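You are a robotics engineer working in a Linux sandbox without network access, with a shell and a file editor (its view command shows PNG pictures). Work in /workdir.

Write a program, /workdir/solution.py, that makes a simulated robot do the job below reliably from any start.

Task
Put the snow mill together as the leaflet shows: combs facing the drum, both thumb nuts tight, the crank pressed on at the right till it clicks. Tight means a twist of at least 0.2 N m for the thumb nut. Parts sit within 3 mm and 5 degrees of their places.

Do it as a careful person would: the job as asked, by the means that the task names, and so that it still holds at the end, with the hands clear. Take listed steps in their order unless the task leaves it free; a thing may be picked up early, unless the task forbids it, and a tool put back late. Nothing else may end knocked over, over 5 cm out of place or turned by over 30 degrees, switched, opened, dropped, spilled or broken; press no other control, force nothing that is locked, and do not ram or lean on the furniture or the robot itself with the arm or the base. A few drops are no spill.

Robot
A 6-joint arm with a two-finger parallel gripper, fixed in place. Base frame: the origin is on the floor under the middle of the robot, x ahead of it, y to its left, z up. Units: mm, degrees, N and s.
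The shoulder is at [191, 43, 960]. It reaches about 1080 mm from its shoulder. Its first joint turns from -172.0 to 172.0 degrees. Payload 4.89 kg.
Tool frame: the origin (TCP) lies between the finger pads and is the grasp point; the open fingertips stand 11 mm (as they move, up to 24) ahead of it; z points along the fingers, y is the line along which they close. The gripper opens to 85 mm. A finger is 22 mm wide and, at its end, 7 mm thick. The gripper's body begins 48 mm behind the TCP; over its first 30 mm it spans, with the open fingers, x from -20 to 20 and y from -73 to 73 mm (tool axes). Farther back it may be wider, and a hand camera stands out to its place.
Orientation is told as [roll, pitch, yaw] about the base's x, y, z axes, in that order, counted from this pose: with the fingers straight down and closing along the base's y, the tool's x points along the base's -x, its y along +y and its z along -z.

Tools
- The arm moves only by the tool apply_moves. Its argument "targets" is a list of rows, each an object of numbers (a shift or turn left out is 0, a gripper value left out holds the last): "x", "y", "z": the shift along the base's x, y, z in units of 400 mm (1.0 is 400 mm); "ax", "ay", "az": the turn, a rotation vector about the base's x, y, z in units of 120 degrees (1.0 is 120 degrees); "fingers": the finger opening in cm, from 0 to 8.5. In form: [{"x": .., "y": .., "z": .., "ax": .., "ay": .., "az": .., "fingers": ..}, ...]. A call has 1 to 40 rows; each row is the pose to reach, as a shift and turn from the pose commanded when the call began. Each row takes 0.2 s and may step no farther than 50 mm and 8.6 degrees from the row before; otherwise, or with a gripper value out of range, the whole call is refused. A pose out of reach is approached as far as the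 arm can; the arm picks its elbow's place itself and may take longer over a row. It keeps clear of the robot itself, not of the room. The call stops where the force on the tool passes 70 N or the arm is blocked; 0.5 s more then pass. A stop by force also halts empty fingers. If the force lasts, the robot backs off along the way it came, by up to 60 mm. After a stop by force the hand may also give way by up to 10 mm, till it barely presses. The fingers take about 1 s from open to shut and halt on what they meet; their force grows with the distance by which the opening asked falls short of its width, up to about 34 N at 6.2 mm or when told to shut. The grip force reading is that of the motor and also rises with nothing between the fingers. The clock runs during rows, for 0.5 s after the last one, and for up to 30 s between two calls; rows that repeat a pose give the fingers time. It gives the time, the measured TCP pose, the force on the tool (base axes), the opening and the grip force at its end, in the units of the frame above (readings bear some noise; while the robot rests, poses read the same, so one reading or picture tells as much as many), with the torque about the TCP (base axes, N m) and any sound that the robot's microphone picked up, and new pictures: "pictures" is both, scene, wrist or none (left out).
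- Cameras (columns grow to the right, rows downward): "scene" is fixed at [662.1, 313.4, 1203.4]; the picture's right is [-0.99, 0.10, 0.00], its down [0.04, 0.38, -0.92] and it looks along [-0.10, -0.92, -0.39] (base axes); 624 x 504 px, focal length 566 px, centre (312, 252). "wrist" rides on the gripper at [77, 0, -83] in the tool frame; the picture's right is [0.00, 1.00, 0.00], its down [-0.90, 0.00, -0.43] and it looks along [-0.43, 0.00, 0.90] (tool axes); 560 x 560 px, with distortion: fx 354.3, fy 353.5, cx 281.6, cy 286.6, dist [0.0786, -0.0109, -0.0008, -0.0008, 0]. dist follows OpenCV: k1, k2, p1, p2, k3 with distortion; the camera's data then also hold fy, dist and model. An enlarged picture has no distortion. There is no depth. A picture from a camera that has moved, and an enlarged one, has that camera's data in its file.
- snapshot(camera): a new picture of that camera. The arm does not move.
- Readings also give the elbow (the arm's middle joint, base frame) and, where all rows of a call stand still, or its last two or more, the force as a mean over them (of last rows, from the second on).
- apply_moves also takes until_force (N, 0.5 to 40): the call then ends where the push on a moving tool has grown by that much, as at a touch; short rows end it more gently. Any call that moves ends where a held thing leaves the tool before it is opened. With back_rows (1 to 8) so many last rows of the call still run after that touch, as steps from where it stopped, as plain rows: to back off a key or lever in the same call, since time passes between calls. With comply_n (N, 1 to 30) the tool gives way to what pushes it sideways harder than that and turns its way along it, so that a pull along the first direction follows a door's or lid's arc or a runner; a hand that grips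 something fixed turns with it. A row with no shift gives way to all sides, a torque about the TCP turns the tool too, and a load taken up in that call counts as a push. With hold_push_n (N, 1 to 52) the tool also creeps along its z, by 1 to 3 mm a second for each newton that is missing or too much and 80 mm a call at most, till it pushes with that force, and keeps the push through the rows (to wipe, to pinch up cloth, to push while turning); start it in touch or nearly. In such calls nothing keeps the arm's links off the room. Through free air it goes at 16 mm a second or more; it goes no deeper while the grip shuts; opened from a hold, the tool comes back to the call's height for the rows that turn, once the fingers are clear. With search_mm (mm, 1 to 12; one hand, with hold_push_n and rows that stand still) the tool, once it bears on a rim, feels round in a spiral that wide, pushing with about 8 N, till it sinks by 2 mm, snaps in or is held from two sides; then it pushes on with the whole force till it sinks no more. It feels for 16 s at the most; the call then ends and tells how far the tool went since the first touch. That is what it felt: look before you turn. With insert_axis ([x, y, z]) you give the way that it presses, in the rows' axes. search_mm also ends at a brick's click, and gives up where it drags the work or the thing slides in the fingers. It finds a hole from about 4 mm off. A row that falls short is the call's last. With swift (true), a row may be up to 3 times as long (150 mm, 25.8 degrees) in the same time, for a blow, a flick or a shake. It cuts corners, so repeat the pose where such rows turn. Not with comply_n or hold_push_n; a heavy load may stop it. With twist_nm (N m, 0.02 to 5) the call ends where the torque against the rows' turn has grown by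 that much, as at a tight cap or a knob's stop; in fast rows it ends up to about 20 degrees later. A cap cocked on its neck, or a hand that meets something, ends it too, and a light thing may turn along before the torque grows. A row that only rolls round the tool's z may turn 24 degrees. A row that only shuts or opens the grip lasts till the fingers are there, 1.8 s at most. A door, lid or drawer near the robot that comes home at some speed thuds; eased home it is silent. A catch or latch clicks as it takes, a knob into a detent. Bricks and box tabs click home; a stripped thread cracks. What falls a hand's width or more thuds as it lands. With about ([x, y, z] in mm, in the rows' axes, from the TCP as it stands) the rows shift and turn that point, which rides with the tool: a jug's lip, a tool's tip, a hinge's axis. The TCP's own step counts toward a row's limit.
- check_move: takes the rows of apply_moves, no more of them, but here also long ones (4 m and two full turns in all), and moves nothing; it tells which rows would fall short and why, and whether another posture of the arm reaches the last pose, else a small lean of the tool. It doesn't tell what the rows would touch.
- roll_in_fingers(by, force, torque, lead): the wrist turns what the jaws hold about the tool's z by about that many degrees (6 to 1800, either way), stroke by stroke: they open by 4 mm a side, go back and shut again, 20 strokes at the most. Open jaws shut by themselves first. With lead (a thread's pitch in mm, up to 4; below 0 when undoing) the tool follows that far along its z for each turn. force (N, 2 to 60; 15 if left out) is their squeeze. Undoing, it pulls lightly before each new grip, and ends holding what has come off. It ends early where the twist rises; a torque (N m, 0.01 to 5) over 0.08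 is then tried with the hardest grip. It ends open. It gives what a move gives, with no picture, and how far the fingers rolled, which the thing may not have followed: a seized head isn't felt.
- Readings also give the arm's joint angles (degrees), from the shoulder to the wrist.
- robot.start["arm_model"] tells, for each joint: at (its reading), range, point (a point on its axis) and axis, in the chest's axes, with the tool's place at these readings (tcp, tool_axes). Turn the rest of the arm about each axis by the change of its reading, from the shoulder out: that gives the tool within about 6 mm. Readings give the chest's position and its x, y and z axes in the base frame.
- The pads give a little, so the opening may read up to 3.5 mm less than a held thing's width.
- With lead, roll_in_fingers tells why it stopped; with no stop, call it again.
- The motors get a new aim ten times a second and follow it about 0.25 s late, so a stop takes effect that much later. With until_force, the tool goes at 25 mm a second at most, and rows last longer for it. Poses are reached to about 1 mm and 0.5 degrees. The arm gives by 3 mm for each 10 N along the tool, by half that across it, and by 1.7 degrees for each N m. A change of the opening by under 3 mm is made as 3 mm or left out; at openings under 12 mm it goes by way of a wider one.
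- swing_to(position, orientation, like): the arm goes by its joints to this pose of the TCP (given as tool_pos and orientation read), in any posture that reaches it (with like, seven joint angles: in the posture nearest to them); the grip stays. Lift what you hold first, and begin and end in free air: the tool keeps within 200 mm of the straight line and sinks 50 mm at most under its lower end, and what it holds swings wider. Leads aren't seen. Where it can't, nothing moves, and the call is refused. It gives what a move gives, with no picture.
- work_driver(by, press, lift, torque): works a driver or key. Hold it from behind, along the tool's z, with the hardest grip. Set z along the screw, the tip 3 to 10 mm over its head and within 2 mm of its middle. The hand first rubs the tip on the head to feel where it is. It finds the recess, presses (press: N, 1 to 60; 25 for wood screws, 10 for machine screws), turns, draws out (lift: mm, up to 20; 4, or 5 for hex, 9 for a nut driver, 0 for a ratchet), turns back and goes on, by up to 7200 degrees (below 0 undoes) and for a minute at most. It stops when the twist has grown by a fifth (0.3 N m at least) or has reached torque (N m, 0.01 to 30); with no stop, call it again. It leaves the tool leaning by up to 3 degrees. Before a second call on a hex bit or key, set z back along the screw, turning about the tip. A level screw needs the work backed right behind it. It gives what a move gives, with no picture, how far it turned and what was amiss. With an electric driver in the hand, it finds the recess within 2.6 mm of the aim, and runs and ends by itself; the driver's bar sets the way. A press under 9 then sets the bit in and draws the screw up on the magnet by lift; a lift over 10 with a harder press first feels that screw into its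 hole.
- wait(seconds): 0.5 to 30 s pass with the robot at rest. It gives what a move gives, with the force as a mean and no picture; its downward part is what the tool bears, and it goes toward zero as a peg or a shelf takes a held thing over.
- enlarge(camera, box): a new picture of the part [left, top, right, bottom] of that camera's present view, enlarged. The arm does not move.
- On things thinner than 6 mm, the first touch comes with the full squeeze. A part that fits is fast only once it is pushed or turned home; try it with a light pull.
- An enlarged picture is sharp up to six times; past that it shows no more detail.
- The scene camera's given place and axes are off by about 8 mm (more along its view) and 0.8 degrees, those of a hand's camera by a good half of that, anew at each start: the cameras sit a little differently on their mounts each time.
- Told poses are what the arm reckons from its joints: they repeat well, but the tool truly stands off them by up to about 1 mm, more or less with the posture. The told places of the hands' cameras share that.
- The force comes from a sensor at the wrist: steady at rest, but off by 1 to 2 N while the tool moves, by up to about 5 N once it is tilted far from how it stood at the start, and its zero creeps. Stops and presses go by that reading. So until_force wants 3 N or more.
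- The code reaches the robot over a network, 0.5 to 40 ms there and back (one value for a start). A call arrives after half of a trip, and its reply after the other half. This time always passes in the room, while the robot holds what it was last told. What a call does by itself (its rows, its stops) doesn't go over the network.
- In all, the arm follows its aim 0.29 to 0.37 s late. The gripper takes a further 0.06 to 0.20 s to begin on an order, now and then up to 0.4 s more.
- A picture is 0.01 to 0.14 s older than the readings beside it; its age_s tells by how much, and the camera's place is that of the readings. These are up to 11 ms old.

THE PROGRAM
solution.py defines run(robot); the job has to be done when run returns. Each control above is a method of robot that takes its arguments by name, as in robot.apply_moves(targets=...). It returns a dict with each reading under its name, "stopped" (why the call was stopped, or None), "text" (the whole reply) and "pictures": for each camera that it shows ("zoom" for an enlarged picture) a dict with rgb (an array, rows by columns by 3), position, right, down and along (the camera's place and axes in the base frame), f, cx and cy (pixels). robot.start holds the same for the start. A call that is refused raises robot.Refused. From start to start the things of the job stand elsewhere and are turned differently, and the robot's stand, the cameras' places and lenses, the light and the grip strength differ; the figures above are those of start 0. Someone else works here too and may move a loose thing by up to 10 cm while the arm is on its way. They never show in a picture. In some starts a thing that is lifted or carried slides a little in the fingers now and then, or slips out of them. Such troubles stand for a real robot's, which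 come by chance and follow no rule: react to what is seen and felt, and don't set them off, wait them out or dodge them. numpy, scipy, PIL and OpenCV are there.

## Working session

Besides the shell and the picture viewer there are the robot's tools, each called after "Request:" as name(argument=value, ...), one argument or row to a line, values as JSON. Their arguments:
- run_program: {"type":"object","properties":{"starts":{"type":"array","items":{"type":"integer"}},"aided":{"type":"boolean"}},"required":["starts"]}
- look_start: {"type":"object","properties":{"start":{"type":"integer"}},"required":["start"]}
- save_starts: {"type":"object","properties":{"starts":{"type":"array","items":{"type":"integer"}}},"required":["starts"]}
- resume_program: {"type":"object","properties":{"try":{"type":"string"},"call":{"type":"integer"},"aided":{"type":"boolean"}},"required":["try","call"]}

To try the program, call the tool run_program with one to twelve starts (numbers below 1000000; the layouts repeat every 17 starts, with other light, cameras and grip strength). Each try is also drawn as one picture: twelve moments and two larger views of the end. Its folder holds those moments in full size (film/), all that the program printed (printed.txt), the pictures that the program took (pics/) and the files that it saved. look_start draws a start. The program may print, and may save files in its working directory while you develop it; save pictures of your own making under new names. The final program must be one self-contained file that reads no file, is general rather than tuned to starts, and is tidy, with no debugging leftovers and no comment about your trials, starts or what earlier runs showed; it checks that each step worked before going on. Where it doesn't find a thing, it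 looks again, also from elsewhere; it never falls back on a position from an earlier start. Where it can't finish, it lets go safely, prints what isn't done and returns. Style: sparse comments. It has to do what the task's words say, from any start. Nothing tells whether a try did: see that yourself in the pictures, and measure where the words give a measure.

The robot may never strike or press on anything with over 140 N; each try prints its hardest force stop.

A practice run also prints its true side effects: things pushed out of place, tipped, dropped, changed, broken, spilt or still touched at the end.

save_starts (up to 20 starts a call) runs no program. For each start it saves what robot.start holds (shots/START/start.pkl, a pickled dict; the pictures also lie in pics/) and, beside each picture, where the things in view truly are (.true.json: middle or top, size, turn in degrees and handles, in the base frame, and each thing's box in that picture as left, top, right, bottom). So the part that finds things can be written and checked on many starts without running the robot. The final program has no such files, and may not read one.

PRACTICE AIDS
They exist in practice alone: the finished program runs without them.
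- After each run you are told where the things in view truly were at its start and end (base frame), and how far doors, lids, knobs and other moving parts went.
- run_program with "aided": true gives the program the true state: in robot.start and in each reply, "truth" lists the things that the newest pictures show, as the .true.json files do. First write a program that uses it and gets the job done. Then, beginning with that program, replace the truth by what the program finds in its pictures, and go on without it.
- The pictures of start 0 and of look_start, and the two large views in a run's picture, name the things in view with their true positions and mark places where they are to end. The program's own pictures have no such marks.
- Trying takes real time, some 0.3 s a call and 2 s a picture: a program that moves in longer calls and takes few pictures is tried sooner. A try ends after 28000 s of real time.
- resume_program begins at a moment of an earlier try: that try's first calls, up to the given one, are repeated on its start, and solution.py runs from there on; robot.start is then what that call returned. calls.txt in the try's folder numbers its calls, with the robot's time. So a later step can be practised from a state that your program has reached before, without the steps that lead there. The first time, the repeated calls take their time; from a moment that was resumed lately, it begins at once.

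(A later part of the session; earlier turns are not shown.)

```bash
cd /workdir; cat src/g_job.py
```

```text
# ---------------------------------------------------------------- the job

RUNWAY = Model([box(-60, 75, -200, -60, 0, 60)])
CRANK_ROOM = Model([box(60, 140, -75, 75, 0, 60)])
TIPS = np.array([(s * x, t * 6.6, fingertip(0) - z) for x, z in ((11, 2.7), (8.5, 0)) for s in SIDES for t in SIDES])
PITCH = 1.0
TIGHT = 0.32
NUT_GAP = 34.0
HUB = 59.8


def feel_round(depth_at, enough, tries=9):
    """Tries small sideways offsets, near the best so far, till one lets the part in. Gives it, or None."""
    untried = [np.array(cell) * 0.55 for cell in itertools.product(range(-4, 5), repeat=2)]
    best, least = np.zeros(2), np.inf
    for _ in range(tries):
        untried.sort(key=lambda c: np.linalg.norm(c - best) + 0.3 * np.linalg.norm(c))
        offset = untried.pop(0)
        left = depth_at(offset)
        if left < enough:
            return offset
        if left < least - 1.2:
            best, least = offset, left
    return None


def slight(offset):
    """Whether a part that is seen this far off its seat sits in it."""
    x, y, z = offset[:3, 3]
    return np.hypot(x, y) < 2.2 and -3 < z < 2.2 and gap(offset, np.eye(4))[1] < 3.5


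class Job(Handler):
    def __init__(self, robot):
        super().__init__(robot)
        self.started = self.target = None

    def aim(self, mill, T):
        return mill @ T @ inv(self.hold)

    def pushing(self, part, home, handle):
        """The easiest start and end of a push into the bay with the shut fingertips."""
        options, along, run_up = [], self.mill[:3, 1], gap(home, part.pose)[0] + 9
        for side, lean, yaw in itertools.product(range(0, 360, 45), (0, 15, 25, 35, 45), range(0, 360, 90)):
            turned = pose(yaw=heading(self.mill) + side) @ pose(pitch=lean) @ pose(yaw=yaw - side) @ DOWN
            tips = carry(turned, TIPS)
            contact = carry(home, handle) - tips[tips @ along > (tips @ along).max() - 0.5].mean(0)
            start, near, end = (shifted(turned, contact - back * along) for back in (run_up, 3, 0))
            if self.kin.reaches(start) and self.kin.reaches(end) and (lean or not side):
                options.append((self.kin.effort(end), start, near, end))
        for _, start, near, end in sorted(options, key=lambda o: o[0]):
            if (self.room(end, 0, self.things([part]), limit=3) > 2 and self.height(end, 0) > 3
                    and self.room(near, 0, [(part.kind.model, home)], limit=3) > 1.5
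                    and all(self.room(T, 0, self.things(), limit=3) > 2 for T in self.rising(start))):
                return start, end
        raise Failed(f"no room to push the {part.kind.name}")

    def push(self, part, home, handle, force):
        """Pushes a part home by its handle. Tells how far short it stopped."""
        arm, along, home = self.arm, self.mill[:3, 1], self.mill @ home
        start, end = self.pushing(part, home, handle)
        arm.grip(0)
        self.travel(start)
        self.way_out = [start] + self.rising(start)[3:]
        if arm.feel(shifted(end, -7 * along), force, 3):
            arm.feel(shifted(end, 4 * along), force, 0.7)
        short = (end - arm.tool)[:3, 3] @ along
        trace("  push", round(tilt(end)), short, arm.force)
        part.pose = shifted(home, -max(0.0, short) * along)
        self.leave()
        return short

    def offset(self, part, seat, axis=2, slants=(), strict=False):
        """How far a picture shows the part from its seat, looking mainly along one axis; None if it is not there."""
        model, T, others = part.kind.model, self.mill @ seat, self.things([part])
        view = self.inspect(model, T, others, slants)
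        U = best_match([view], model, T, T @ grid((axis, 14, 1)), others, 0.7)[0]
        axes = shifted(self.mill, carry(U, model.middle) - self.mill[:3, 3])
        U, support = refine([view], model, U, np.r_[0.5 + 1.5 * np.eye(3)[axis], 1, 1, 1], others, axes=axes)
        likeness = best_match([view], model, U, U[None], others)[1] * part.kind.marked([view], U, others)
        trace("  confirm", part.kind.name, untwist(inv(T) @ U), round(support, 2), round(likeness, 2))
        return None if support < 0.52 or strict and likeness < 0.8 * part.kind.sure else inv(T) @ U

    def confirm(self, part, seat, axis=2):
        """Looks, from several sides if need be, whether the part sits in its place."""
        for slants in ((), [25], [35], [25]):
            off = self.offset(part, seat, axis, slants)
            if off is not None and slight(off):
                part.pose, part.seated = self.mill @ seat, True
                return
        if off is None:
            self.lose(part, "is not in its place")
        part.pose = self.mill @ seat @ off
        raise Failed(f"the {part.kind.name} does not sit right")

    def find_again(self, point):
        """A part that was lost over the mill may have fallen into its place."""
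        kind, seat = self.target or (None, None)
        if kind in self.missing() and np.hypot(*(carry(inv(self.mill), point) - seat[:3, 3])[:2]) < 60:
            part = Part(kind, self.mill @ seat)
            looks = (self.offset(part, seat, slants=[slant], strict=True) for slant in (25, 35, 25, 12))
            offsets = list(itertools.islice((off for off in looks if off is not None), 2))
            if len(offsets) > 1:
                part.pose, self.started = part.pose @ offsets[0], part
                self.parts.append(part)
                return
        super().find_again(point)

    def slide_in(self, kind, way, home, handle):
        """Starts the drawer or the screen into the bay by its handle, and pushes it home."""
        arm = self.arm
        if self.started not in self.parts:
            self.fetch(kind, [way])
            self.way_out = [arm.tool]
            if not arm.follow([self.aim(self.mill, T) for T in way[1:-1]], 4, until_force=5):
                self.doubt = arm.tool[:3, 3]
                raise Failed(f"the {kind.name} met something on its way")
            self.regard()
            mill = self.mill_here()
            self.way_out = [self.aim(mill, T) for T in way[-2::-1]]
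            for side, drop in ((0, 0), (0, 1.2), (1.2, 0.6), (-1.2, 0.6), (0, -1.2), (0, 2.4)):
                start, end = (self.aim(mill, shifted(T, [side, 0, -drop])) for T in way[-2:])
                arm.settle(start)
                arm.feel(end, 5, 1.5)
                self.check_grip()
                trace("  slid", side, drop, round(gap(arm.tool, end)[0], 1))
                if gap(arm.tool, end)[0] < 6:
                    break
            else:
                raise Failed(f"the {kind.name} does not slide in")
            self.started = self.held
            self.let_go()
        part = self.started
        for force in (7, 12):
            short = self.push(part, home, handle, force)
            if short < -2.4:
                self.lose(part, "is not in the bay")
            if short < 1.5:
                part.pose, part.seated = self.mill @ home, True
                return
        self.confirm(part, home, 1)

    def lower(self, mill, seat, entry, end, enough, hug=0.0):
        """Lowers the held part to a height over its seat; on the rim, it feels round for the opening.
        Once inside, the part keeps to the right by hug."""
        arm, self.way_out = self.arm, [self.arm.tool]

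        def left(offset):
            depth = max(entry - 6, end + 3)
            stops = (0, entry + 2.5), (0, depth), (hug, min(depth, end + 5)), (hug, end)
            above, inside, near, last = (self.aim(mill, shifted(seat, np.r_[offset + [x, 0], z])) for x, z in stops)
            arm.settle(above)
            if arm.feel(inside, 4, 0.7) and arm.feel(near, 6, 2):
                arm.feel(last, 4, 0.6)
            self.check_grip()
            trace("  lower", offset, untwist(inv(seat) @ inv(mill) @ arm.tool @ self.hold))
            return (arm.tool - last)[2, 3]

        if feel_round(left, enough) is None:
            raise Failed(f"the {self.held.kind.name} does not go in")

    def drop_in(self, kind, seat, entry, end=-1.0, top=0.0, hug=0.0):
        part, self.started, self.target = self.started, None, (kind, seat)
        if part not in self.parts:
            self.fetch(kind, [[raised(seat, max(entry, top) + 8), raised(seat, max(end, 0.5))]])
            part = self.held
            self.lower(self.mill_here(), seat, entry, end, 2 if hug else min(7, (entry - end) / 2), hug)
            self.let_go(5)
        self.confirm(part, seat)

    def tighten(self, part, tool, seat):
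        """Turns a nut down its stud, stroke by stroke, from this tool pose. Tells whether it came tight."""
        arm, stud, things = self.arm, shifted(self.mill, (part.pose - self.mill)[:3, 3]), self.things([part])
        grasp, travel = inv(stud) @ tool, (stud - self.mill @ seat)[2, 3]

        def at(angle, turned):
            return stud @ pose(z=-min(travel, PITCH * turned / 360), yaw=angle) @ grasp

        def free(angle):
            return (abs(self.kin.solve(tool).roll - angle) < 160
                    and all(self.kin.reaches(T) and self.room(T, NUT_GAP, things, limit=1) > 0.5
                            for T in (at(angle, 0), at(angle, np.inf))))

        first, last = (max([0, *itertools.takewhile(free, range(s * 10, s * 200, s * 10))], key=abs) for s in SIDES)
        trace("  span", first, last, travel)
        angle, turned, snug, tight = 0.0, 0.0, False, False
        for _ in range(60):
            arm.grip(0)
            if not 22 < arm.width < 29:
                break
            stroke = [at(a, turned + angle - a) for a in np.linspace(angle, last, 2 + int(angle - last) // 20)[1:]]
            arm.follow(stroke, turn=1.5 if snug else 7, twist_nm=TIGHT if snug else 0.08)
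            met, middle = "torque" in str(arm.reply["stopped"]), (angle + last) / 2
            now = middle + wrap(heading(inv(stud) @ arm.tool @ inv(grasp)) - middle)
            turned, angle = turned + angle - now, first
            trace("  stroke", round(now), round(turned), arm.force, arm.reply["moment"], arm.width)
            tight, snug = snug and met, snug or met
            if tight or turned > 3600:
                break
            arm.grip(NUT_GAP)
            arm.go(*(at(a, turned) for a in np.linspace(now, first, 2 + int(first - now) // 20)[1:]))
            arm.settle(at(first, turned))
        arm.grip(NUT_GAP)
        self.way_out = self.rising(arm.tool)[2:]
        self.leave()
        return tight

    def screw_on(self, seat):
        """Sets a nut on its stud and turns it till it is tight."""
        arm, self.target = self.arm, (NUTS, seat)
        if self.started in self.parts:
            part = self.started
            way_in = self.rising(part.pose @ inv(self.hold))
            self.travel(way_in[-1])
            arm.grip(NUT_GAP)
            self.way_out = way_in[2:]
            if not self.straddle(way_in):
                self.lose(part, "is not on its stud")
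        else:
            self.fetch(NUTS, [[raised(seat, 20), raised(seat, 0.5)]], steep=9)
            self.lower(self.mill_here(), seat, 11.2, 5.5, 3)
            part, self.started, self.held = self.held, self.held, None
            part.pose = arm.tool @ self.hold
        tight = self.tighten(part, arm.tool, seat)
        self.confirm(part, seat)
        if not tight:
            raise Failed("the thumb nut is not tight")

    def press_on(self):
        """Slides the crank onto the shaft and presses till it clicks."""
        arm = self.arm
        way = self.fetch(CRANKS, [[pose(x, 0, 100, roll=roll) for x in (86, 58.5)] for roll in (8, 10, 6, 172, 170)])
        part, mill = self.held, self.mill_here()
        self.way_out, inward, arm.sounds = [arm.tool], -mill[:3, 0], ""

        def at(x, offset):
            return self.aim(mill, shifted(way[0], [x - way[0][0, 3], *offset]))

        def left(offset):
            arm.settle(at(80, offset))
            arm.feel(at(66, offset), 5, 0.7)
            self.check_grip()
            trace("  crank", offset, untwist(inv(mill) @ arm.tool @ self.hold))
            return (at(66, offset) - arm.tool)[:3, 3] @ inward

        offset = feel_round(left, 4)
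        if offset is None:
            raise Failed("the crank does not go onto the shaft")
        for force in (8, 14, 24):
            if "snap" not in arm.sounds:
                arm.feel(at(56, offset), force, 0.5)
                trace("  press", force, untwist(inv(mill) @ arm.tool @ self.hold), arm.sounds)
        if "snap" not in arm.sounds:
            raise Failed("the crank does not click")
        arm.settle(at(HUB, offset))
        self.let_go()
        arm.rest(3)
        seats = [pose(HUB, 0, 100, roll=roll) for roll in range(-190, 20, 10)]
        others = self.things([part])
        view = self.inspect(CRANK, self.mill @ pose(HUB, 0, 100, roll=-90), others)
        T, _ = max((best_match([view], CRANK, self.mill @ T, self.mill @ T @ grid((3, 5, 1)), others) for T in seats),
                   key=lambda found: found[1])
        trace("  hangs", untwist(inv(self.mill) @ T), _)
        self.confirm(part, inv(self.mill) @ T, 0)

    def look_round(self):
        self.find_mill()
        self.calibrate()
        self.survey()
        if len(self.parts) < 8:
            raise Failed("the parts are not in sight")
        self.ground = cv2.convexHull(np.float32([carry(inv(self.mill), p.pose[:3, 3])[:2] for p in self.parts]))
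        self.reserved = [(RUNWAY, self.mill), (CRANK_ROOM, self.mill)]

    def steps(self):
        """The leaflet's steps: a name, a method and its arguments."""
        yield "drawer", self.slide_in, DRAWERS, [
            pose(31, -119, 66), pose(24, -112, 45), pose(0, -112, 30), pose(0, -112, 7.5), pose(0, -58, 7.5)
        ], pose(0, 0.5, 5.8), (0, -65.6, 30)
        yield "screen", self.slide_in, SCREENS, [
            pose(26, -100, 90), pose(26, -100, 78), pose(0, -100, 74), pose(0, -97, 67.4, roll=-3), pose(0, -54, 66.9)
        ], pose(0, 0.2, 66.4), (0, -69.1, 9)
        for s, side in zip(SIDES, ("right", "left")):
            yield f"{side} bearing", self.drop_in, BEARINGS, pose(s * 46.2, 0, 84.7), 36
        for yaw, side in ((180, "back"), (0, "front")):
            yield f"{side} comb", self.drop_in, COMBS, pose(yaw=yaw) @ pose(0, -31.3, 78.4), 42
        yield "drum", self.drop_in, DRUMS, pose(0, 0, 100), 25, -1.0, 45
        for s, side in zip(SIDES, ("right", "left")):
            yield f"{side} keeper", self.drop_in, KEEPERS, pose(s * 46.2, 0, 100.7), 20, 4.8, 0, s * 0.7
        yield "hopper", self.drop_in, HOPPERS, pose(0, 0, 120.2), 14.4
        for s, side in zip(SIDES, ("back", "front")):
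            yield f"{side} thumb nut", self.screw_on, pose(*s * STUD, 123.5)
        yield "crank", self.press_on
        yield "lid", self.drop_in, LIDS, pose(0, 0, 162.2), 7.6

    def attempt(self, step, *arguments):
        """Does a step, trying again after each mishap."""
        self.started = self.target = None
        for count in range(12):
            try:
                self.recover(keep_hold=count % 2 == 1)
                return step(*arguments)
            except (Failed, self.robot.Refused) as failure:
                reason = failure
        raise Stuck(reason)

    def unload(self):
        """Lowers a part that is still held onto whatever is below it."""
        if self.held:
            self.arm.feel(raised(self.arm.tool, -self.height(self.arm.tool, self.arm.width, self.load())), 4, 3)
            self.let_go()

    def rise(self):
        self.travel(self.kin.nearest(raised(self.arm.tool, 80)))

    def withdraw(self):
        """Puts down what is held and takes the hand up and away."""
        self.doubt = None
        for move in (self.recover, self.unload, self.rise):
            try:
                move()
            except (Failed, self.robot.Refused) as failure:
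                print("While withdrawing:", failure)


def run(robot):
    job = Job(robot)
    to_do = list(job.steps())
    try:
        job.attempt(job.look_round)
        while to_do:
            job.attempt(*to_do[0][1:])
            del to_do[0]
    except Exception as failure:
        trace("FAILED", repr(failure), [(f.name, f.lineno) for f in _tb.extract_tb(failure.__traceback__)][1:])
        print(f"Stopped: {failure}. Not fitted:", ", ".join(name for name, *_ in to_do))
    job.withdraw()
```

```bash
cd /workdir/dev; ls; cat py; cat hunt.py; cat redrop.py; cat resume.py; cat drop.py; cat hooks.py
```

```text
cal.pkl
chk.py
common.py
crop.py
drop.py
drops.py
e1.py
e10.py
e11.py
e12.py
e13.py
e14.py
e15.py
e16.py
e17.py
e18.py
e19.py
e2.py
e20.py
e21.py
e3.py
e4.py
e5.py
e6.py
e7.py
e8.py
e9.py
ed.py
fake.py
fallen.py
fallen2.py
fits.py
force.py
gather.py
hooks.py
hunt.py
m1.py
m2.py
m3.py
m4.py
m5.py
m6.py
meas.py
mill.pkl
mills.pkl
near.py
p1.py
p2.py
py
redrop.py
resume.py
routeplot.py
routes.py
s6.pkl
s7.pkl
sheet.py
show.py
spread.py
states.pkl
synth.py
t1.py
t10.py
t11.py
t12.py
t13.py
t14.py
t15.py
t16.py
t17.py
t18.py
t19.py
t2.py
t20.py
t21.py
t22.py
t23.py
t24.py
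t25.py
t26.py
t27.py
t28.py
t3.py
t4.py
t5.py
t6.py
t7.py
t8.py
t9.py
tile.py
truth.py
u1.py
u2.py
u3.py
u4.py
u5.py
u6.py
u7.py
u8.py
u9.py
xlib.py
#!/bin/bash
cd /workdir/dev; PYTHONPATH=/workdir/dev:$PYTHONPATH exec python "$@"
# offline test of the hunt on the pictures taken after a drop
from fake import *
import re,io,contextlib
def cases(run):
    out=[]; step=None
    for l in open(rundir(run)+'/log.txt'):
        if l.startswith('  == step'): step=int(l.split()[2])
        m=re.match(r'  DROP (.*) row.*at \[(.*)\].*view (\d+)',l)
        if m: out.append(dict(step=step,name=m[1],at=np.array(m[2].split(),float),view=int(m[3]),true=[]))
        m=re.match(r"  TRUE \[(.*?)\].*tilt': (\d+)",l)
        if m: out[-1]['true'].append((np.array(m[1].split(),float),int(m[2])))
    return out
def test(run,c,V,L,verbose=False):
    st=L['states'][c['step']]; j=make(int(run.split('start')[1]),st); j.arm.mount=st['mount']
    kind=next(k for k in KINDS if k.name==c['name']); n=kind.count
    nxt=L['states'][min(c['step']+1,len(L['states'])-1)]
    mine=[p for p in j.loose() if p.kind is kind]
    if not c['true'] or not mine: return
    t,tl=min(c['true'],key=lambda t:min(0,-min(np.linalg.norm(carry(inv(j.mill)@p.pose,kind.model.middle)-t[0]) for p in j.parts if p.kind is kind))+1000*(t[0][2]>100))
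    if t[2]<-100: return
    j.parts.remove(min(mine,key=lambda p:np.linalg.norm(carry(inv(j.mill),p.pose[:3,3])-c['at'])))
    j.missing=lambda:[kind] if sum(p.kind is kind for p in j.parts)<n else []
    wide=[V[c['view']+i] for i in range(2)]; j.review(wide) if 0 else None
    end=min(len(L['views']),c['view']+(30 if nxt is st or nxt['call']-st['call']>400 else 5))
    def circle(point,reach):
        vs=[V[i] for i in range(c['view'],end) if V[i].width>80 and V[i].inside(V[i].pixel(point),60)]
        vs.sort(key=lambda v:-v.f/np.linalg.norm(v.camera[:3,3]-point)); return vs[:4]
    j.circle=circle; before=list(j.parts); t0=time.time(); out=io.StringIO()
    with contextlib.redirect_stdout(out): j.hunt(wide,(c['at'][0]-190,c['at'][0]+190),(c['at'][1]-190,c['at'][1]+190),[])
    new=[p for p in j.parts if p not in before]
    print(run[9:],c['view'],c['name'],'T',t,tl,'|',*[f"err {carry(inv(j.mill)@p.pose,kind.model.middle).round()-t} up {p.pose[2,:3].round(2)}" for p in new] or ['NONE'],round(time.time()-t0),'s',*[l.split('[')[1][:9] for l in out.getvalue().splitlines() if l],flush=True)
    return j,new,wide
if __name__=='__main__':
    for run in sys.argv[2:]:
        V,L=views(g,run)
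        for c in cases(run):
            if sys.argv[1]=='all' or c['name'] in sys.argv[1].split(','): test(run,c,V,L); V.clear()
# redrop.py RUN N [STEPS]: builds a solution.py that goes on after the N-th deliberate drop of that run
from common import *
import subprocess,re
run=rundir(sys.argv[1]); step=0; drops=[]
for l in open(run+'/log.txt'):
    if l.startswith('  == step'): step=int(l.split()[2])
    m=re.match(r'  DROP (.*) row.*at \[(.*)\] height.*call (\d+)',l)
    if m: drops.append((step,m[1],[float(x) for x in m[2].split()],int(m[3])))
step,name,at,call=drops[int(sys.argv[2])]
subprocess.run(['./py','resume.py',sys.argv[1],str(step),str(step+int(sys.argv[3]) if len(sys.argv)>3 else step)],stdout=subprocess.DEVNULL)
s=open('/tmp/res.py').read()
s=s.replace("    for name, step, *arguments in",f'''    job.doubt = carry(job.mill, {at})
    job.parts.remove(min((p for p in job.loose() if p.kind.name == {name!r}), key=lambda p: np.linalg.norm(p.pose[:3, 3] - job.doubt)))
    for name, step, *arguments in''')
open('/tmp/res.py','w').write(s); subprocess.run(['/workdir/build.sh','/tmp/res.py']); print(name,at,'resume at call',call)
# resume.py RUN FIRST [LAST]: builds a solution.py that goes on from the start of step FIRST of that run
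from common import *
import subprocess
L=pickle.load(open(rundir(sys.argv[1])+'/log.pkl','rb')); k=int(sys.argv[2]); last=int(sys.argv[3]) if len(sys.argv)>3 else 99
st=L['states'][k]; s=int(sys.argv[1].split('start')[1]); w=pickle.load(open(f'/workdir/shots/{s%17}/start.pkl','rb'))['pictures']['wrist']
r=lambda a:'np.array(%s)'%np.asarray(a).tolist()
open('/tmp/res.py','w').write(f'''
def _run(robot):
    robot.start.setdefault("pictures", {{}})["wrist"] = dict(rgb=np.zeros((560, 560, 3)), f={w['f']}, cx={w['cx']}, cy={w['cy']})
    job = Job(robot)
    job.mill, job.leaflet, job.arm.mount, job.ground = {r(st['mill'])}, {r(st['leaflet'])}, {r(st['mount'])}, np.float32({r(st['ground'])})
    job.reserved = [(RUNWAY, job.mill), (CRANK_ROOM, job.mill)]
    for name, T, seated in [{', '.join('(%r, %s, %r)'%(n,r(T),z) for n,T,z in st['parts'])}]:
        job.parts.append(Part(next(k for k in KINDS if k.name == name), T)); job.parts[-1].seated = seated
    for k in KINDS: k.count = sum(p.kind is k for p in job.parts)
    for name, step, *arguments in list(job.steps())[{k}:{last+1}]:
        job.attempt(step, *arguments)
''')
subprocess.run(['/workdir/build.sh','/tmp/res.py']); print('resume at call',st['call'])

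# ---- dev: drops parts on purpose
_D = dict(armed=False, rng=None, truth={}, kind=None, step=0)
_KINDS = None
_P = 0.5
_enl = Arm.picture
_getattr = _Count.__getattr__
def _ga(self, n):
    v = _getattr(self, n)
    if n != "enlarge": return v
    def f(*a, **k):
        r = v(*a, **k)
        for t in r.get("truth") or []: _D["truth"][(t["name"], tuple(t["centre"]))] = t
        return r
    return f
_Count.__getattr__ = _ga
_travel = Bench.travel
def _ntravel(self, goal):
    if self.held and _D["armed"] and (_KINDS is None or self.held.kind.name in _KINDS):
        _D["armed"] = False; rng = _D["rng"]; arm = self.arm
        path = self.kin.path([arm.tool, *next(p for p in self.routes(goal) if arm.can_pass(p))], 44)
        k = int(rng.integers(min(len(path), 10)) if rng.random() < 0.7 else rng.integers(len(path)))
        T = path[k]; n = k
        if k > 6: arm.go(*path[:k - 6], step=44); path = path[k - 6:]; k = 6
        rows = arm.rows(self.kin.path([arm.tool, *path[:k + 2]], 48, 8))
        rows[min(k, len(rows) - 1)]["fingers"] = min(8.5, arm.width / 10 + 0.8)
        arm.note(self.robot.apply_moves(targets=rows)); arm.grip(0)
        _D["kind"] = self.held.kind; _D["truth"] = {}
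        print("  DROP", self.held.kind.name, "row", n, "at", carry(inv(self.mill) @ T @ self.hold, self.held.kind.model.middle).round(), "height", round(self.height(T, arm.width, self.load())), "call", _LOG["calls"], "view", len(_LOG["views"]))
        raise Failed("dropped")
    return _travel(self, goal)
Bench.travel = _ntravel
_fa = Bench.find_again
def _nfa(self, point):
    _fa(self, point); k = _D["kind"]
    if k:
        for t in _D["truth"].values():
            if t["name"].endswith(k.name): print("  TRUE", carry(inv(self.mill), t["centre"]).round(), {a: t[a] for a in t if a in ("size", "tilt", "yaw")})
        for p in self.loose():
            if p.kind is k: print("  EST ", carry(inv(self.mill) @ p.pose, k.model.middle).round(), "up", p.pose[2, :3].round(1))
        _D["kind"] = None
Bench.find_again = _nfa
_att2 = Job.attempt
def _natt2(self, step, *a):
    if _D["rng"] is None: _D["rng"] = np.random.default_rng(int(self.robot.start["pictures"]["scene"]["rgb"].sum()))
    _D["armed"] = _D["rng"].random() < _P
    try: _att2(self, step, *a)
    except Stuck as f:
        print("SKIPPED step", len(_LOG["states"]) - 1, f)
        for k in KINDS: k.count = sum(p.kind is k for p in self.parts)
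        self.doubt = None
Job.attempt = _natt2
_bprint = print
def print(*a, **k):
    if a and str(a[0]) == "   !": a = ("  !",) + a[1:]
    _bprint(*a, **k)


# ---- dev hooks
import sys as _sys, pickle as _pickle, time as _time, traceback as _tb, builtins as _b
np.set_printoptions(suppress=True, linewidth=200, precision=2)
_LOG = {"views": [], "fits": [], "states": [], "calls": 0}
def print(*a, **k):
    if a and str(a[0]) == "  search": _LOG["quiet"] = True
    if not _LOG.get("quiet"):
        _b.print(*a, **k, file=open("log.txt", "a"))
        if a and (not str(a[0]).startswith(("  ", "fetch", "park", "CAL")) or str(a[0]).startswith("   !")): _b.print(*a, **k)
    else:
        _b.print(*a, **k, file=open("search.txt", "a"))
        if not a: _LOG["quiet"] = False
def trace(*a): print(*a)
def _put(b):
    with open("views.bin", "ab") as f: at = f.tell(); f.write(b.tobytes())
    return at, len(b)
_View = View.__init__
def _init(self, picture, camera, tool=None, width=None):
    _View(self, picture, camera, tool, width)
    self.id = len(_LOG["views"])
    _LOG["views"].append(dict(at=_put(cv2.imencode(".png", self.rgb)[1]), f=picture["f"], cx=picture["cx"], cy=picture["cy"], camera=camera, tool=tool, width=width))
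View.__init__ = _init
_refine = refine
def refine(views, model, T, *a, **k):
    out = _refine(views, model, T, *a, **k)
    name = next((n for n, v in globals().items() if v is model), None)
    _LOG["fits"].append(([(v.id, v.camera) for v in views], name, T, out[0], out[1]))
    return out
class _Count:
    def __init__(self, robot): self._r = robot
    def __getattr__(self, n):
        v = getattr(self._r, n)
        if n in ("start", "Refused"): return v
        def f(*a, **k):
            _LOG["calls"] += 1
            try: r = v(*a, **k)
            except self._r.Refused as e: _LOG["said"] = "refused " + str(e); print("   ~ refused", n, str(e)[:200]); raise
            if n == "check_move": _LOG["said"] = r["text"].replace("\n", " ")
            return r
        return f
_run = run
def run(robot):
    t = _time.process_time()
    try:
        _run(_Count(robot))
    except Exception:
        e = _sys.exc_info(); print("FAILED", repr(e[1]), [(f.name, f.lineno) for f in _tb.extract_tb(e[2])][1:])
    finally:
        print("cpu", round(_time.process_time() - t))
        _pickle.dump(_LOG, open("log.pkl", "wb"))
def _finit(self, *a):
    Exception.__init__(self, *a); print("   !", *a, f"(call {_LOG['calls']}, view {len(_LOG['views'])})")
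Failed.__init__ = _finit
_note = Arm.note
def _nnote(self, reply):
    skip = ("text", "time_s", "tool_pos", "orientation", "force", "moment", "width", "grip_force", "joint angles", "elbow", "pictures", "mean force", "chest position", "chest axes", "arm_model", "truth", "joints allow a turn about the tool's z of")
    extra = {k: v for k, v in reply.items() if k not in skip and v and not k.startswith("stopped in") and "changed by as much as was asked" not in str(v)}
    if extra: print("   ~", reply["time_s"], _LOG["calls"], str(extra)[:300])
    return _note(self, reply)
Arm.note = _nnote
_cp = Arm.can_pass
def _ncp(self, poses):
    ok = _cp(self, poses)
    if not ok: print("   cannot pass", _LOG["calls"], _LOG.get("said", "")[:400])
    return ok
Arm.can_pass = _ncp
_attempt = Job.attempt
def _nattempt(self, step, *a):
    if self.mill is not None and self.parts:
        _LOG["states"].append(dict(call=_LOG["calls"], mill=self.mill, leaflet=self.leaflet, mount=self.arm.mount, ground=self.ground,
                                   parts=[(p.kind.name, p.pose, p.seated) for p in self.parts]))
        print("  == step", len(_LOG["states"]) - 1, "call", _LOG["calls"], "view", len(_LOG["views"]))
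    return _attempt(self, step, *a)
Job.attempt = _nattempt
```

```bash
cd /workdir; cat dev/common.py; cat dev/fake.py; cat src/d_arm.py
```

```text
import sys,pickle,json,time,glob
def load(files='abc'):
    g={'trace':print}
    exec(compile(''.join(open(f).read() for f in sorted(glob.glob('/workdir/src/[%s]_*.py'%files))),'sol','exec'),g); return g
import numpy as np, cv2
np.set_printoptions(suppress=True,linewidth=190,precision=2)
def rundir(k):
    return sorted(glob.glob(f'/workdir/runs/*{k}'))[-1]
def views(g,k):
    L=pickle.load(open(rundir(k)+'/log.pkl','rb'))
    class Lazy(dict):
        def __missing__(s,i):
            v=L['views'][i]; v['jpg']=v['jpg'] if 'jpg' in v else np.fromfile(rundir(k)+'/views.bin',np.uint8,v['at'][1],offset=v['at'][0]); s[i]=g['View'](dict(rgb=cv2.imdecode(v['jpg'],1),f=v['f'],cx=v['cx'],cy=v['cy']),v['camera'],v['tool'],v['width']); s[i].id=i; return s[i]
    return Lazy(),L
def overlay(g,v,things,scale=1.0,gain=True,text=''):
    im=v.rgb.astype(np.float32)
    if gain: im=255*(im/max(60,np.percentile(im,99.5))).clip(0,1)**.75
    im=cv2.resize(np.uint8(im),None,fx=scale,fy=scale,interpolation=cv2.INTER_CUBIC if scale>1 else cv2.INTER_AREA)
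    for k,(m,T,*c) in enumerate(things):
        o=g['Outline'](v,m,T,hand=m not in [x[0] for x in v.hand()])
        if len(o.points):
            for p in (o.project(g['inv'](v.camera)@T)[0]+.5)*scale: im[int(p[1]),int(p[0])]=c[0] if c else (255,0,255)
    cv2.putText(im,text,(4,14),0,.45,(255,255,0)); return im
def sheet(ims,n,out='/workdir/v/t.png'):
    h=max(i.shape[0] for i in ims); w=max(i.shape[1] for i in ims); S=np.zeros((h*((len(ims)+n-1)//n),w*n,3),np.uint8)
    for k,i in enumerate(ims): S[k//n*h:k//n*h+i.shape[0],k%n*w:k%n*w+i.shape[1]]=i
    cv2.imwrite(out,S[...,::-1])
def things_true(s):
    th={}
    for c in ('scene','wrist'):
        for t in json.load(open(f'/workdir/shots/{s%17}/pics/000_{c}.true.json'))['things']:
            if not any(k in t['name'] for k in ('turntable','knob','leaflet','switch')): th[(t['name'],tuple(t['centre']))]=t
    return [(t['name'],np.array(t['centre'])) for t in th.values()]
# geometry-only stand-in for the robot
from common import *
g=load('a-z'); globals().update(g)
import os
mills=pickle.load(open('/workdir/dev/mills.pkl','rb'))
NAMES={'snow screen':SCREENS,'snow drawer':DRAWERS,'brass bearing':BEARINGS,'bearing keeper':KEEPERS,'steel comb':COMBS,'toothed drum':DRUMS,'mill hopper':HOPPERS,'hopper lid':LIDS,'thumb nut':NUTS,'mill crank':CRANKS,'drum rest':RESTS}
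LEAF={4:(-42,167,2.3),1:(0,209,0),0:(-7,201,-1),2:(-100,137,-8),3:(-58,198,-1),6:(0,209,0),7:(-68,209,0),12:(14,194,-1.5),13:(-101,147,3),15:(72,164,3.7)}
STATES=pickle.load(open('/workdir/dev/states.pkl','rb')) if os.path.exists('/workdir/dev/states.pkl') else {}
def make(s,st=None):
    class R: start=pickle.load(open(f'/workdir/shots/{s%17}/start.pkl','rb'))
    j=Job(R); st=st or STATES.get(s)
    if st:
        j.mill,j.leaflet=st['mill'],st['leaflet']
        for n,T,z in st['parts']: j.parts.append(Part(next(k for k in KINDS if k.name==n),T)); j.parts[-1].seated=z
    else:
        j.mill=mills[s].copy(); j.mill[2,3]=740
        j.mill=pose(*j.mill[:3,3],heading(j.mill))
        x,y,a=LEAF.get(s,(0,209,0)); j.leaflet=j.mill@pose(x,y,0,a)
        for n,T in truth(s):
            k=NAMES[n]
            if k is CRANKS: T=shifted(T,[0,0,-10.6])@k.lying
            if not any(p.kind is k and gap(p.pose,T)[0]<5 for p in j.parts): j.parts.append(Part(k,T))
        if not any(p.kind is RESTS for p in j.parts):
            for p in list(j.parts):
                if p.kind is DRUMS: j.parts.append(Part(RESTS,raised(p.pose,-33)))
    j.ground=st['ground'] if st else cv2.convexHull(np.float32([carry(inv(j.mill),p.pose[:3,3])[:2] for p in j.parts]))
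    j.reserved=[(RUNWAY,j.mill),(CRANK_ROOM,j.mill)]
    return j
def stub(j):
    a=j.arm; n=[0]
    def follow(poses,step=40,turn=7,**k):
        for T in poses: assert j.kin.reaches(T,0),('unreachable',j.kin.solve(T).spare,j.kin.solve(T).roll)
        a.tool=poses[-1]; a.sounds='snap'
        if 'twist_nm' in k: n[0]+=1; a.reply=dict(stopped='torque' if n[0]%4>1 else None,moment=0); return n[0]%4<2
        return True
    def grip(w):
        a.width=max(0,min(w,85))
        if getattr(j,'want',None) and w<j.want-5: a.width=j.want; j.want=None
        if w==0 and sys._getframe(1).f_code.co_name=='tighten': a.width=25
    a.follow=follow; a.grip=grip; a.can_pass=lambda p:True; a.rest=lambda *x:None
    j.close_up=lambda *x:None; j.locate=lambda *x:True; j.regard=lambda:None; j.mill_here=lambda:j.mill; j.scene=lambda:None
    pick=j.pick
    def p2(plan): j.want=plan.grasp.width; pick(plan)
    j.pick=p2
    def offset(part,seat,axis=2,move=False): j.inspect(part.kind.model,j.mill@seat,j.things([part]),move); return np.eye(4)
    j.offset=offset
    class V:
        def shows(s,*a): return False
    j.close_up=lambda *x:V()
    push=j.push
    j.push=lambda *x: push(*x)*0
    j.find_again=lambda p:None
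    feel=a.feel
    a.feel=lambda T,*x: feel(raised(T,5),*x) and False if sys._getframe(1).f_code.co_name=='drag' and x[0]==4 else feel(T,*x)
    a.tool=shifted(DOWN,carry(j.mill,[0,-100,300])); a.width=85
    return j
def trial(j,label,first=0):
    import io,contextlib,traceback
    t=time.time(); out=io.StringIO(); ok=True
    with contextlib.redirect_stdout(out):
        try:
            for name,step,*args in list(j.steps())[first:]: j.started=None; step(*args)
        except Exception as e: ok=False; print('FAIL',name,repr(e),[f.name for f in traceback.extract_tb(e.__traceback__)][1:])
    ls=[l for l in out.getvalue().splitlines() if l[0]!=' ' or ('span' in l and '1' not in l[:9])]
    print(label,round(time.time()-t),'s;','; '.join(l[:200] if 'FAIL' in l else l.split('[')[0].replace('fetch ','')[:22] for l in ls if not(l.startswith('fetch') and float(l.split()[-3])<4)),flush=True)
    return ok
if __name__=='__main__':
    for s in map(int,sys.argv[1:]): trial(stub(make(s)),s)


# ---------------------------------------------------------------- the arm

UP = np.array([0.0, 0.0, 1.0])
DOWN = pose(pitch=180)
MOUNT = pose(77, 0, -83, pitch=-25.5) @ pose(yaw=90)
MAST_SWING = -106.3  # past this angle of the first joint the forearm meets the robot's own mast

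# spare: how far the arm is from full stretch, from full fold and from the mast
Posture = collections.namedtuple("Posture", "swing roll spare spine")


class Failed(Exception):
    """A step did not work out."""


class Stuck(Exception):
    """Trying again is of no use."""


def tilt(tool):
    return np.degrees(np.arccos(np.clip(-tool[2, 2], -1, 1)))


class Kinematics:
    """Closed-form reach of the arm with its elbow up and its wrist down."""

    def __init__(self, start):
        model = start["arm_model"]
        live = [k for k, (low, high) in enumerate(model["range"]) if high > low]
        points, axes = (np.array(model[key])[live] for key in ("point", "axis"))
        self.foot = points[0] + start["chest position"]
        self.offsets = (points - points[0]) @ axes[1]
        flat = points - self.offsets[:, None] * axes[1]
        self.upper, self.fore = np.linalg.norm(np.diff(flat[1:4], axis=0), axis=1)
        self.wrist = (points[4] - points[5]) @ axes[4]
        self.hand = (model["tcp"] - points[4]) @ axes[5]

    def solve(self, T):
        x, z = T[:3, 0], T[:3, 2]
        knuckle = T[:3, 3] - self.hand * z
        w = knuckle - self.foot
        swing = np.arctan2(w[1], w[0]) - np.arcsin(min(1.0, self.offsets[4] / np.hypot(w[0], w[1])))
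        across = np.array([-np.sin(swing), np.cos(swing), 0])
        inward = unit(cross(across, z))
        wrist = knuckle + self.wrist * inward
        span = wrist - self.foot - self.offsets[4] * across
        length = np.linalg.norm(span)
        along = min(self.upper, (length ** 2 + self.upper ** 2 - self.fore ** 2) / (2 * length))
        elbow = (along * span + np.sqrt(self.upper ** 2 - along ** 2) * cross(span, across)) / length
        spine = [self.foot + elbow, self.foot + span, self.foot + span - 25 * across, wrist,
                 wrist + 25 * inward, knuckle, knuckle - 25 * z, knuckle + 100 * z]
        mast = np.radians(MAST_SWING - 0.018 * max(0.0, length - 380))
        spare = np.array([self.upper + self.fore - length, length - 175, (swing - mast) * np.hypot(w[0], w[1])])
        roll = np.degrees(np.arctan2(cross(inward, x) @ z, inward @ x))
        return Posture(np.degrees(swing), roll, spare, spine)

    def links(self, T):
        """Points along the middle of the forearm and the wrist."""
        spine = np.array(self.solve(T).spine)
        return np.linspace(spine[:-1], spine[1:], 9).reshape(-1, 3)

    def reaches(self, T, spare=2.0):
        posture = self.solve(T)
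        return abs(posture.roll) < 174 and posture.spare.min() > spare

    def nearest(self, T):
        """The pose, shifted sideways as far as the arm needs to reach it."""
        for _ in range(8):
            far, near, mast = np.maximum(2.5 - self.solve(T).spare, 0)
            if max(far, near, mast) < 1:
                break
            out = unit((T[:3, 3] - self.foot) * [1, 1, 0])
            T = shifted(T, (near - far) * out + mast * cross(UP, out))
        return T

    def split(self, T):
        """A pose as position, lean and heading, which blend without passing the wrist's stop."""
        axis = cross(T[:3, 2], UP)
        lean = unit(axis) * np.degrees(np.arctan2(np.linalg.norm(axis), -T[2, 2]))
        posture = self.solve(T)
        counted = posture.swing - posture.roll
        return np.r_[T[:3, 3], lean, counted + wrap(heading(twist(np.r_[0, 0, 0, -lean]) @ T @ DOWN) - counted)]

    def join(self, v):
        return twist(v[:6]) @ pose(yaw=v[6]) @ DOWN

    def line(self, A, B, step=40.0, turn=7.0):
        """Poses after A on the way to B."""
        a, b = self.split(A), self.split(B)
        count = max(1, int(np.ceil(max(np.linalg.norm((b - a)[:3]) / step, np.linalg.norm((b - a)[3:]) / turn))))
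        return [self.join(v) for v in np.linspace(a, b, count + 1)[1:]]

    def path(self, poses, step, turn=7.0):
        """The poses after the first, with more between them."""
        return [T for A, B in zip(poses, poses[1:]) for T in self.line(A, B, step, turn)]

    def effort(self, T):
        """How awkward a pose is."""
        posture = self.solve(T)
        return tilt(T) / 6 + (posture.roll / 150) ** 2 + max(0.0, 15 - posture.spare.min()) / 10


class Arm:
    """The robot's controls in terms of poses."""

    def __init__(self, robot):
        self.robot, self.kin, self.mount, self.sounds = robot, Kinematics(robot.start), MOUNT, ""
        self.note(robot.start)

    def note(self, reply):
        roll, pitch, yaw = reply["orientation"]
        self.tool = pose(*reply["tool_pos"], yaw, pitch, roll) @ DOWN
        self.reply, self.width, self.force = reply, reply["width"], np.array(reply["force"])
        self.sounds += str(reply.get("heard") or "")
        return reply

    def rows(self, poses):
        rows, last = [], np.zeros(3)
        for T in poses:
            turn = untwist(T @ inv(self.tool))[3:]
            last = min(turn, turn - 360 * unit(turn), key=lambda v: np.linalg.norm(v - last))
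            step = np.r_[(T[:3, 3] - self.tool[:3, 3]) / 400, last / 120]
            rows.append(dict(zip(("x", "y", "z", "ax", "ay", "az"), map(float, step))))
        return rows

    def can_pass(self, poses):
        """Asks the robot whether it can go through these poses, as far as rows can tell the turn."""
        poses = poses[::-1 - len(poses) // 32][::-1]
        rows = self.rows(self.kin.path([self.tool, *poses], 400, 50))
        rows = list(itertools.takewhile(lambda row: abs(row["az"]) * 120 < 290, rows))
        try:
            return not self.robot.check_move(targets=rows[:40]).get("would fall short")
        except self.robot.Refused:
            return False

    def follow(self, poses, step=40.0, turn=7.0, **options):
        """Moves through the poses. Tells whether it went all the way."""
        path = self.kin.path([self.tool, *poses], step, turn)
        while path:
            count = 24 if any(gap(self.tool, T)[1] > 160 for T in path[:40]) else 40
            now, path = path[:count], path[count:]
            if self.note(self.robot.apply_moves(targets=self.rows(now), **options))["stopped"]:
                return False
            if gap(self.tool, now[-1])[0] > 8:
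                return False
            if path:
                path[:1] = self.kin.line(self.tool, path[0], 45, 7.5)
        return True

    def go(self, *poses, step=40.0):
        if not self.follow(poses, step):
            raise Failed("the arm stopped short: " + str(self.reply["stopped"] or "out of reach"))

    def feel(self, T, force=6.0, step=1.5):
        """Moves till something pushes back. Tells whether it arrived."""
        return self.follow([T], step, until_force=force)

    def settle(self, T, within=0.25):
        """Works off the play of the joints."""
        for _ in range(4):
            distance, angle = gap(self.tool, T)
            if distance < within and angle < within:
                return
            self.go(T)

    def grip(self, width):
        self.note(self.robot.apply_moves(targets=[{"fingers": float(np.clip(width, 0, OPEN)) / 10}] * 2))

    def rest(self, seconds=0.5):
        self.force = np.array(self.note(self.robot.wait(seconds=seconds))["mean force"])

    def picture(self, points=None):
        """An enlarged picture of these points, or of all that the hand camera sees."""
        optics = self.robot.start["pictures"]["wrist"]
        size = np.array(optics["rgb"].shape[1::-1])
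        corner, side = np.zeros(2), size.min()
        if points is not None:
            local = carry(inv(self.tool @ self.mount), points)
            pixels = local[:, :2] / np.maximum(local[:, 2:], 20) * optics["f"] + [optics["cx"], optics["cy"]]
            low, high = np.clip(pixels.min(0), 0, size), np.clip(pixels.max(0), 0, size)
            side = np.clip((high - low).max() * 1.08 + 12, size.min() / 6, size.min())
            corner = np.clip((low + high - side) / 2, 0, size - side)
        box = [int(v) for v in (*corner, *(corner + side))]
        picture = self.robot.enlarge(camera="wrist", box=box)["pictures"]["zoom"]
        return View(picture, self.tool @ self.mount, self.tool, self.width)
```

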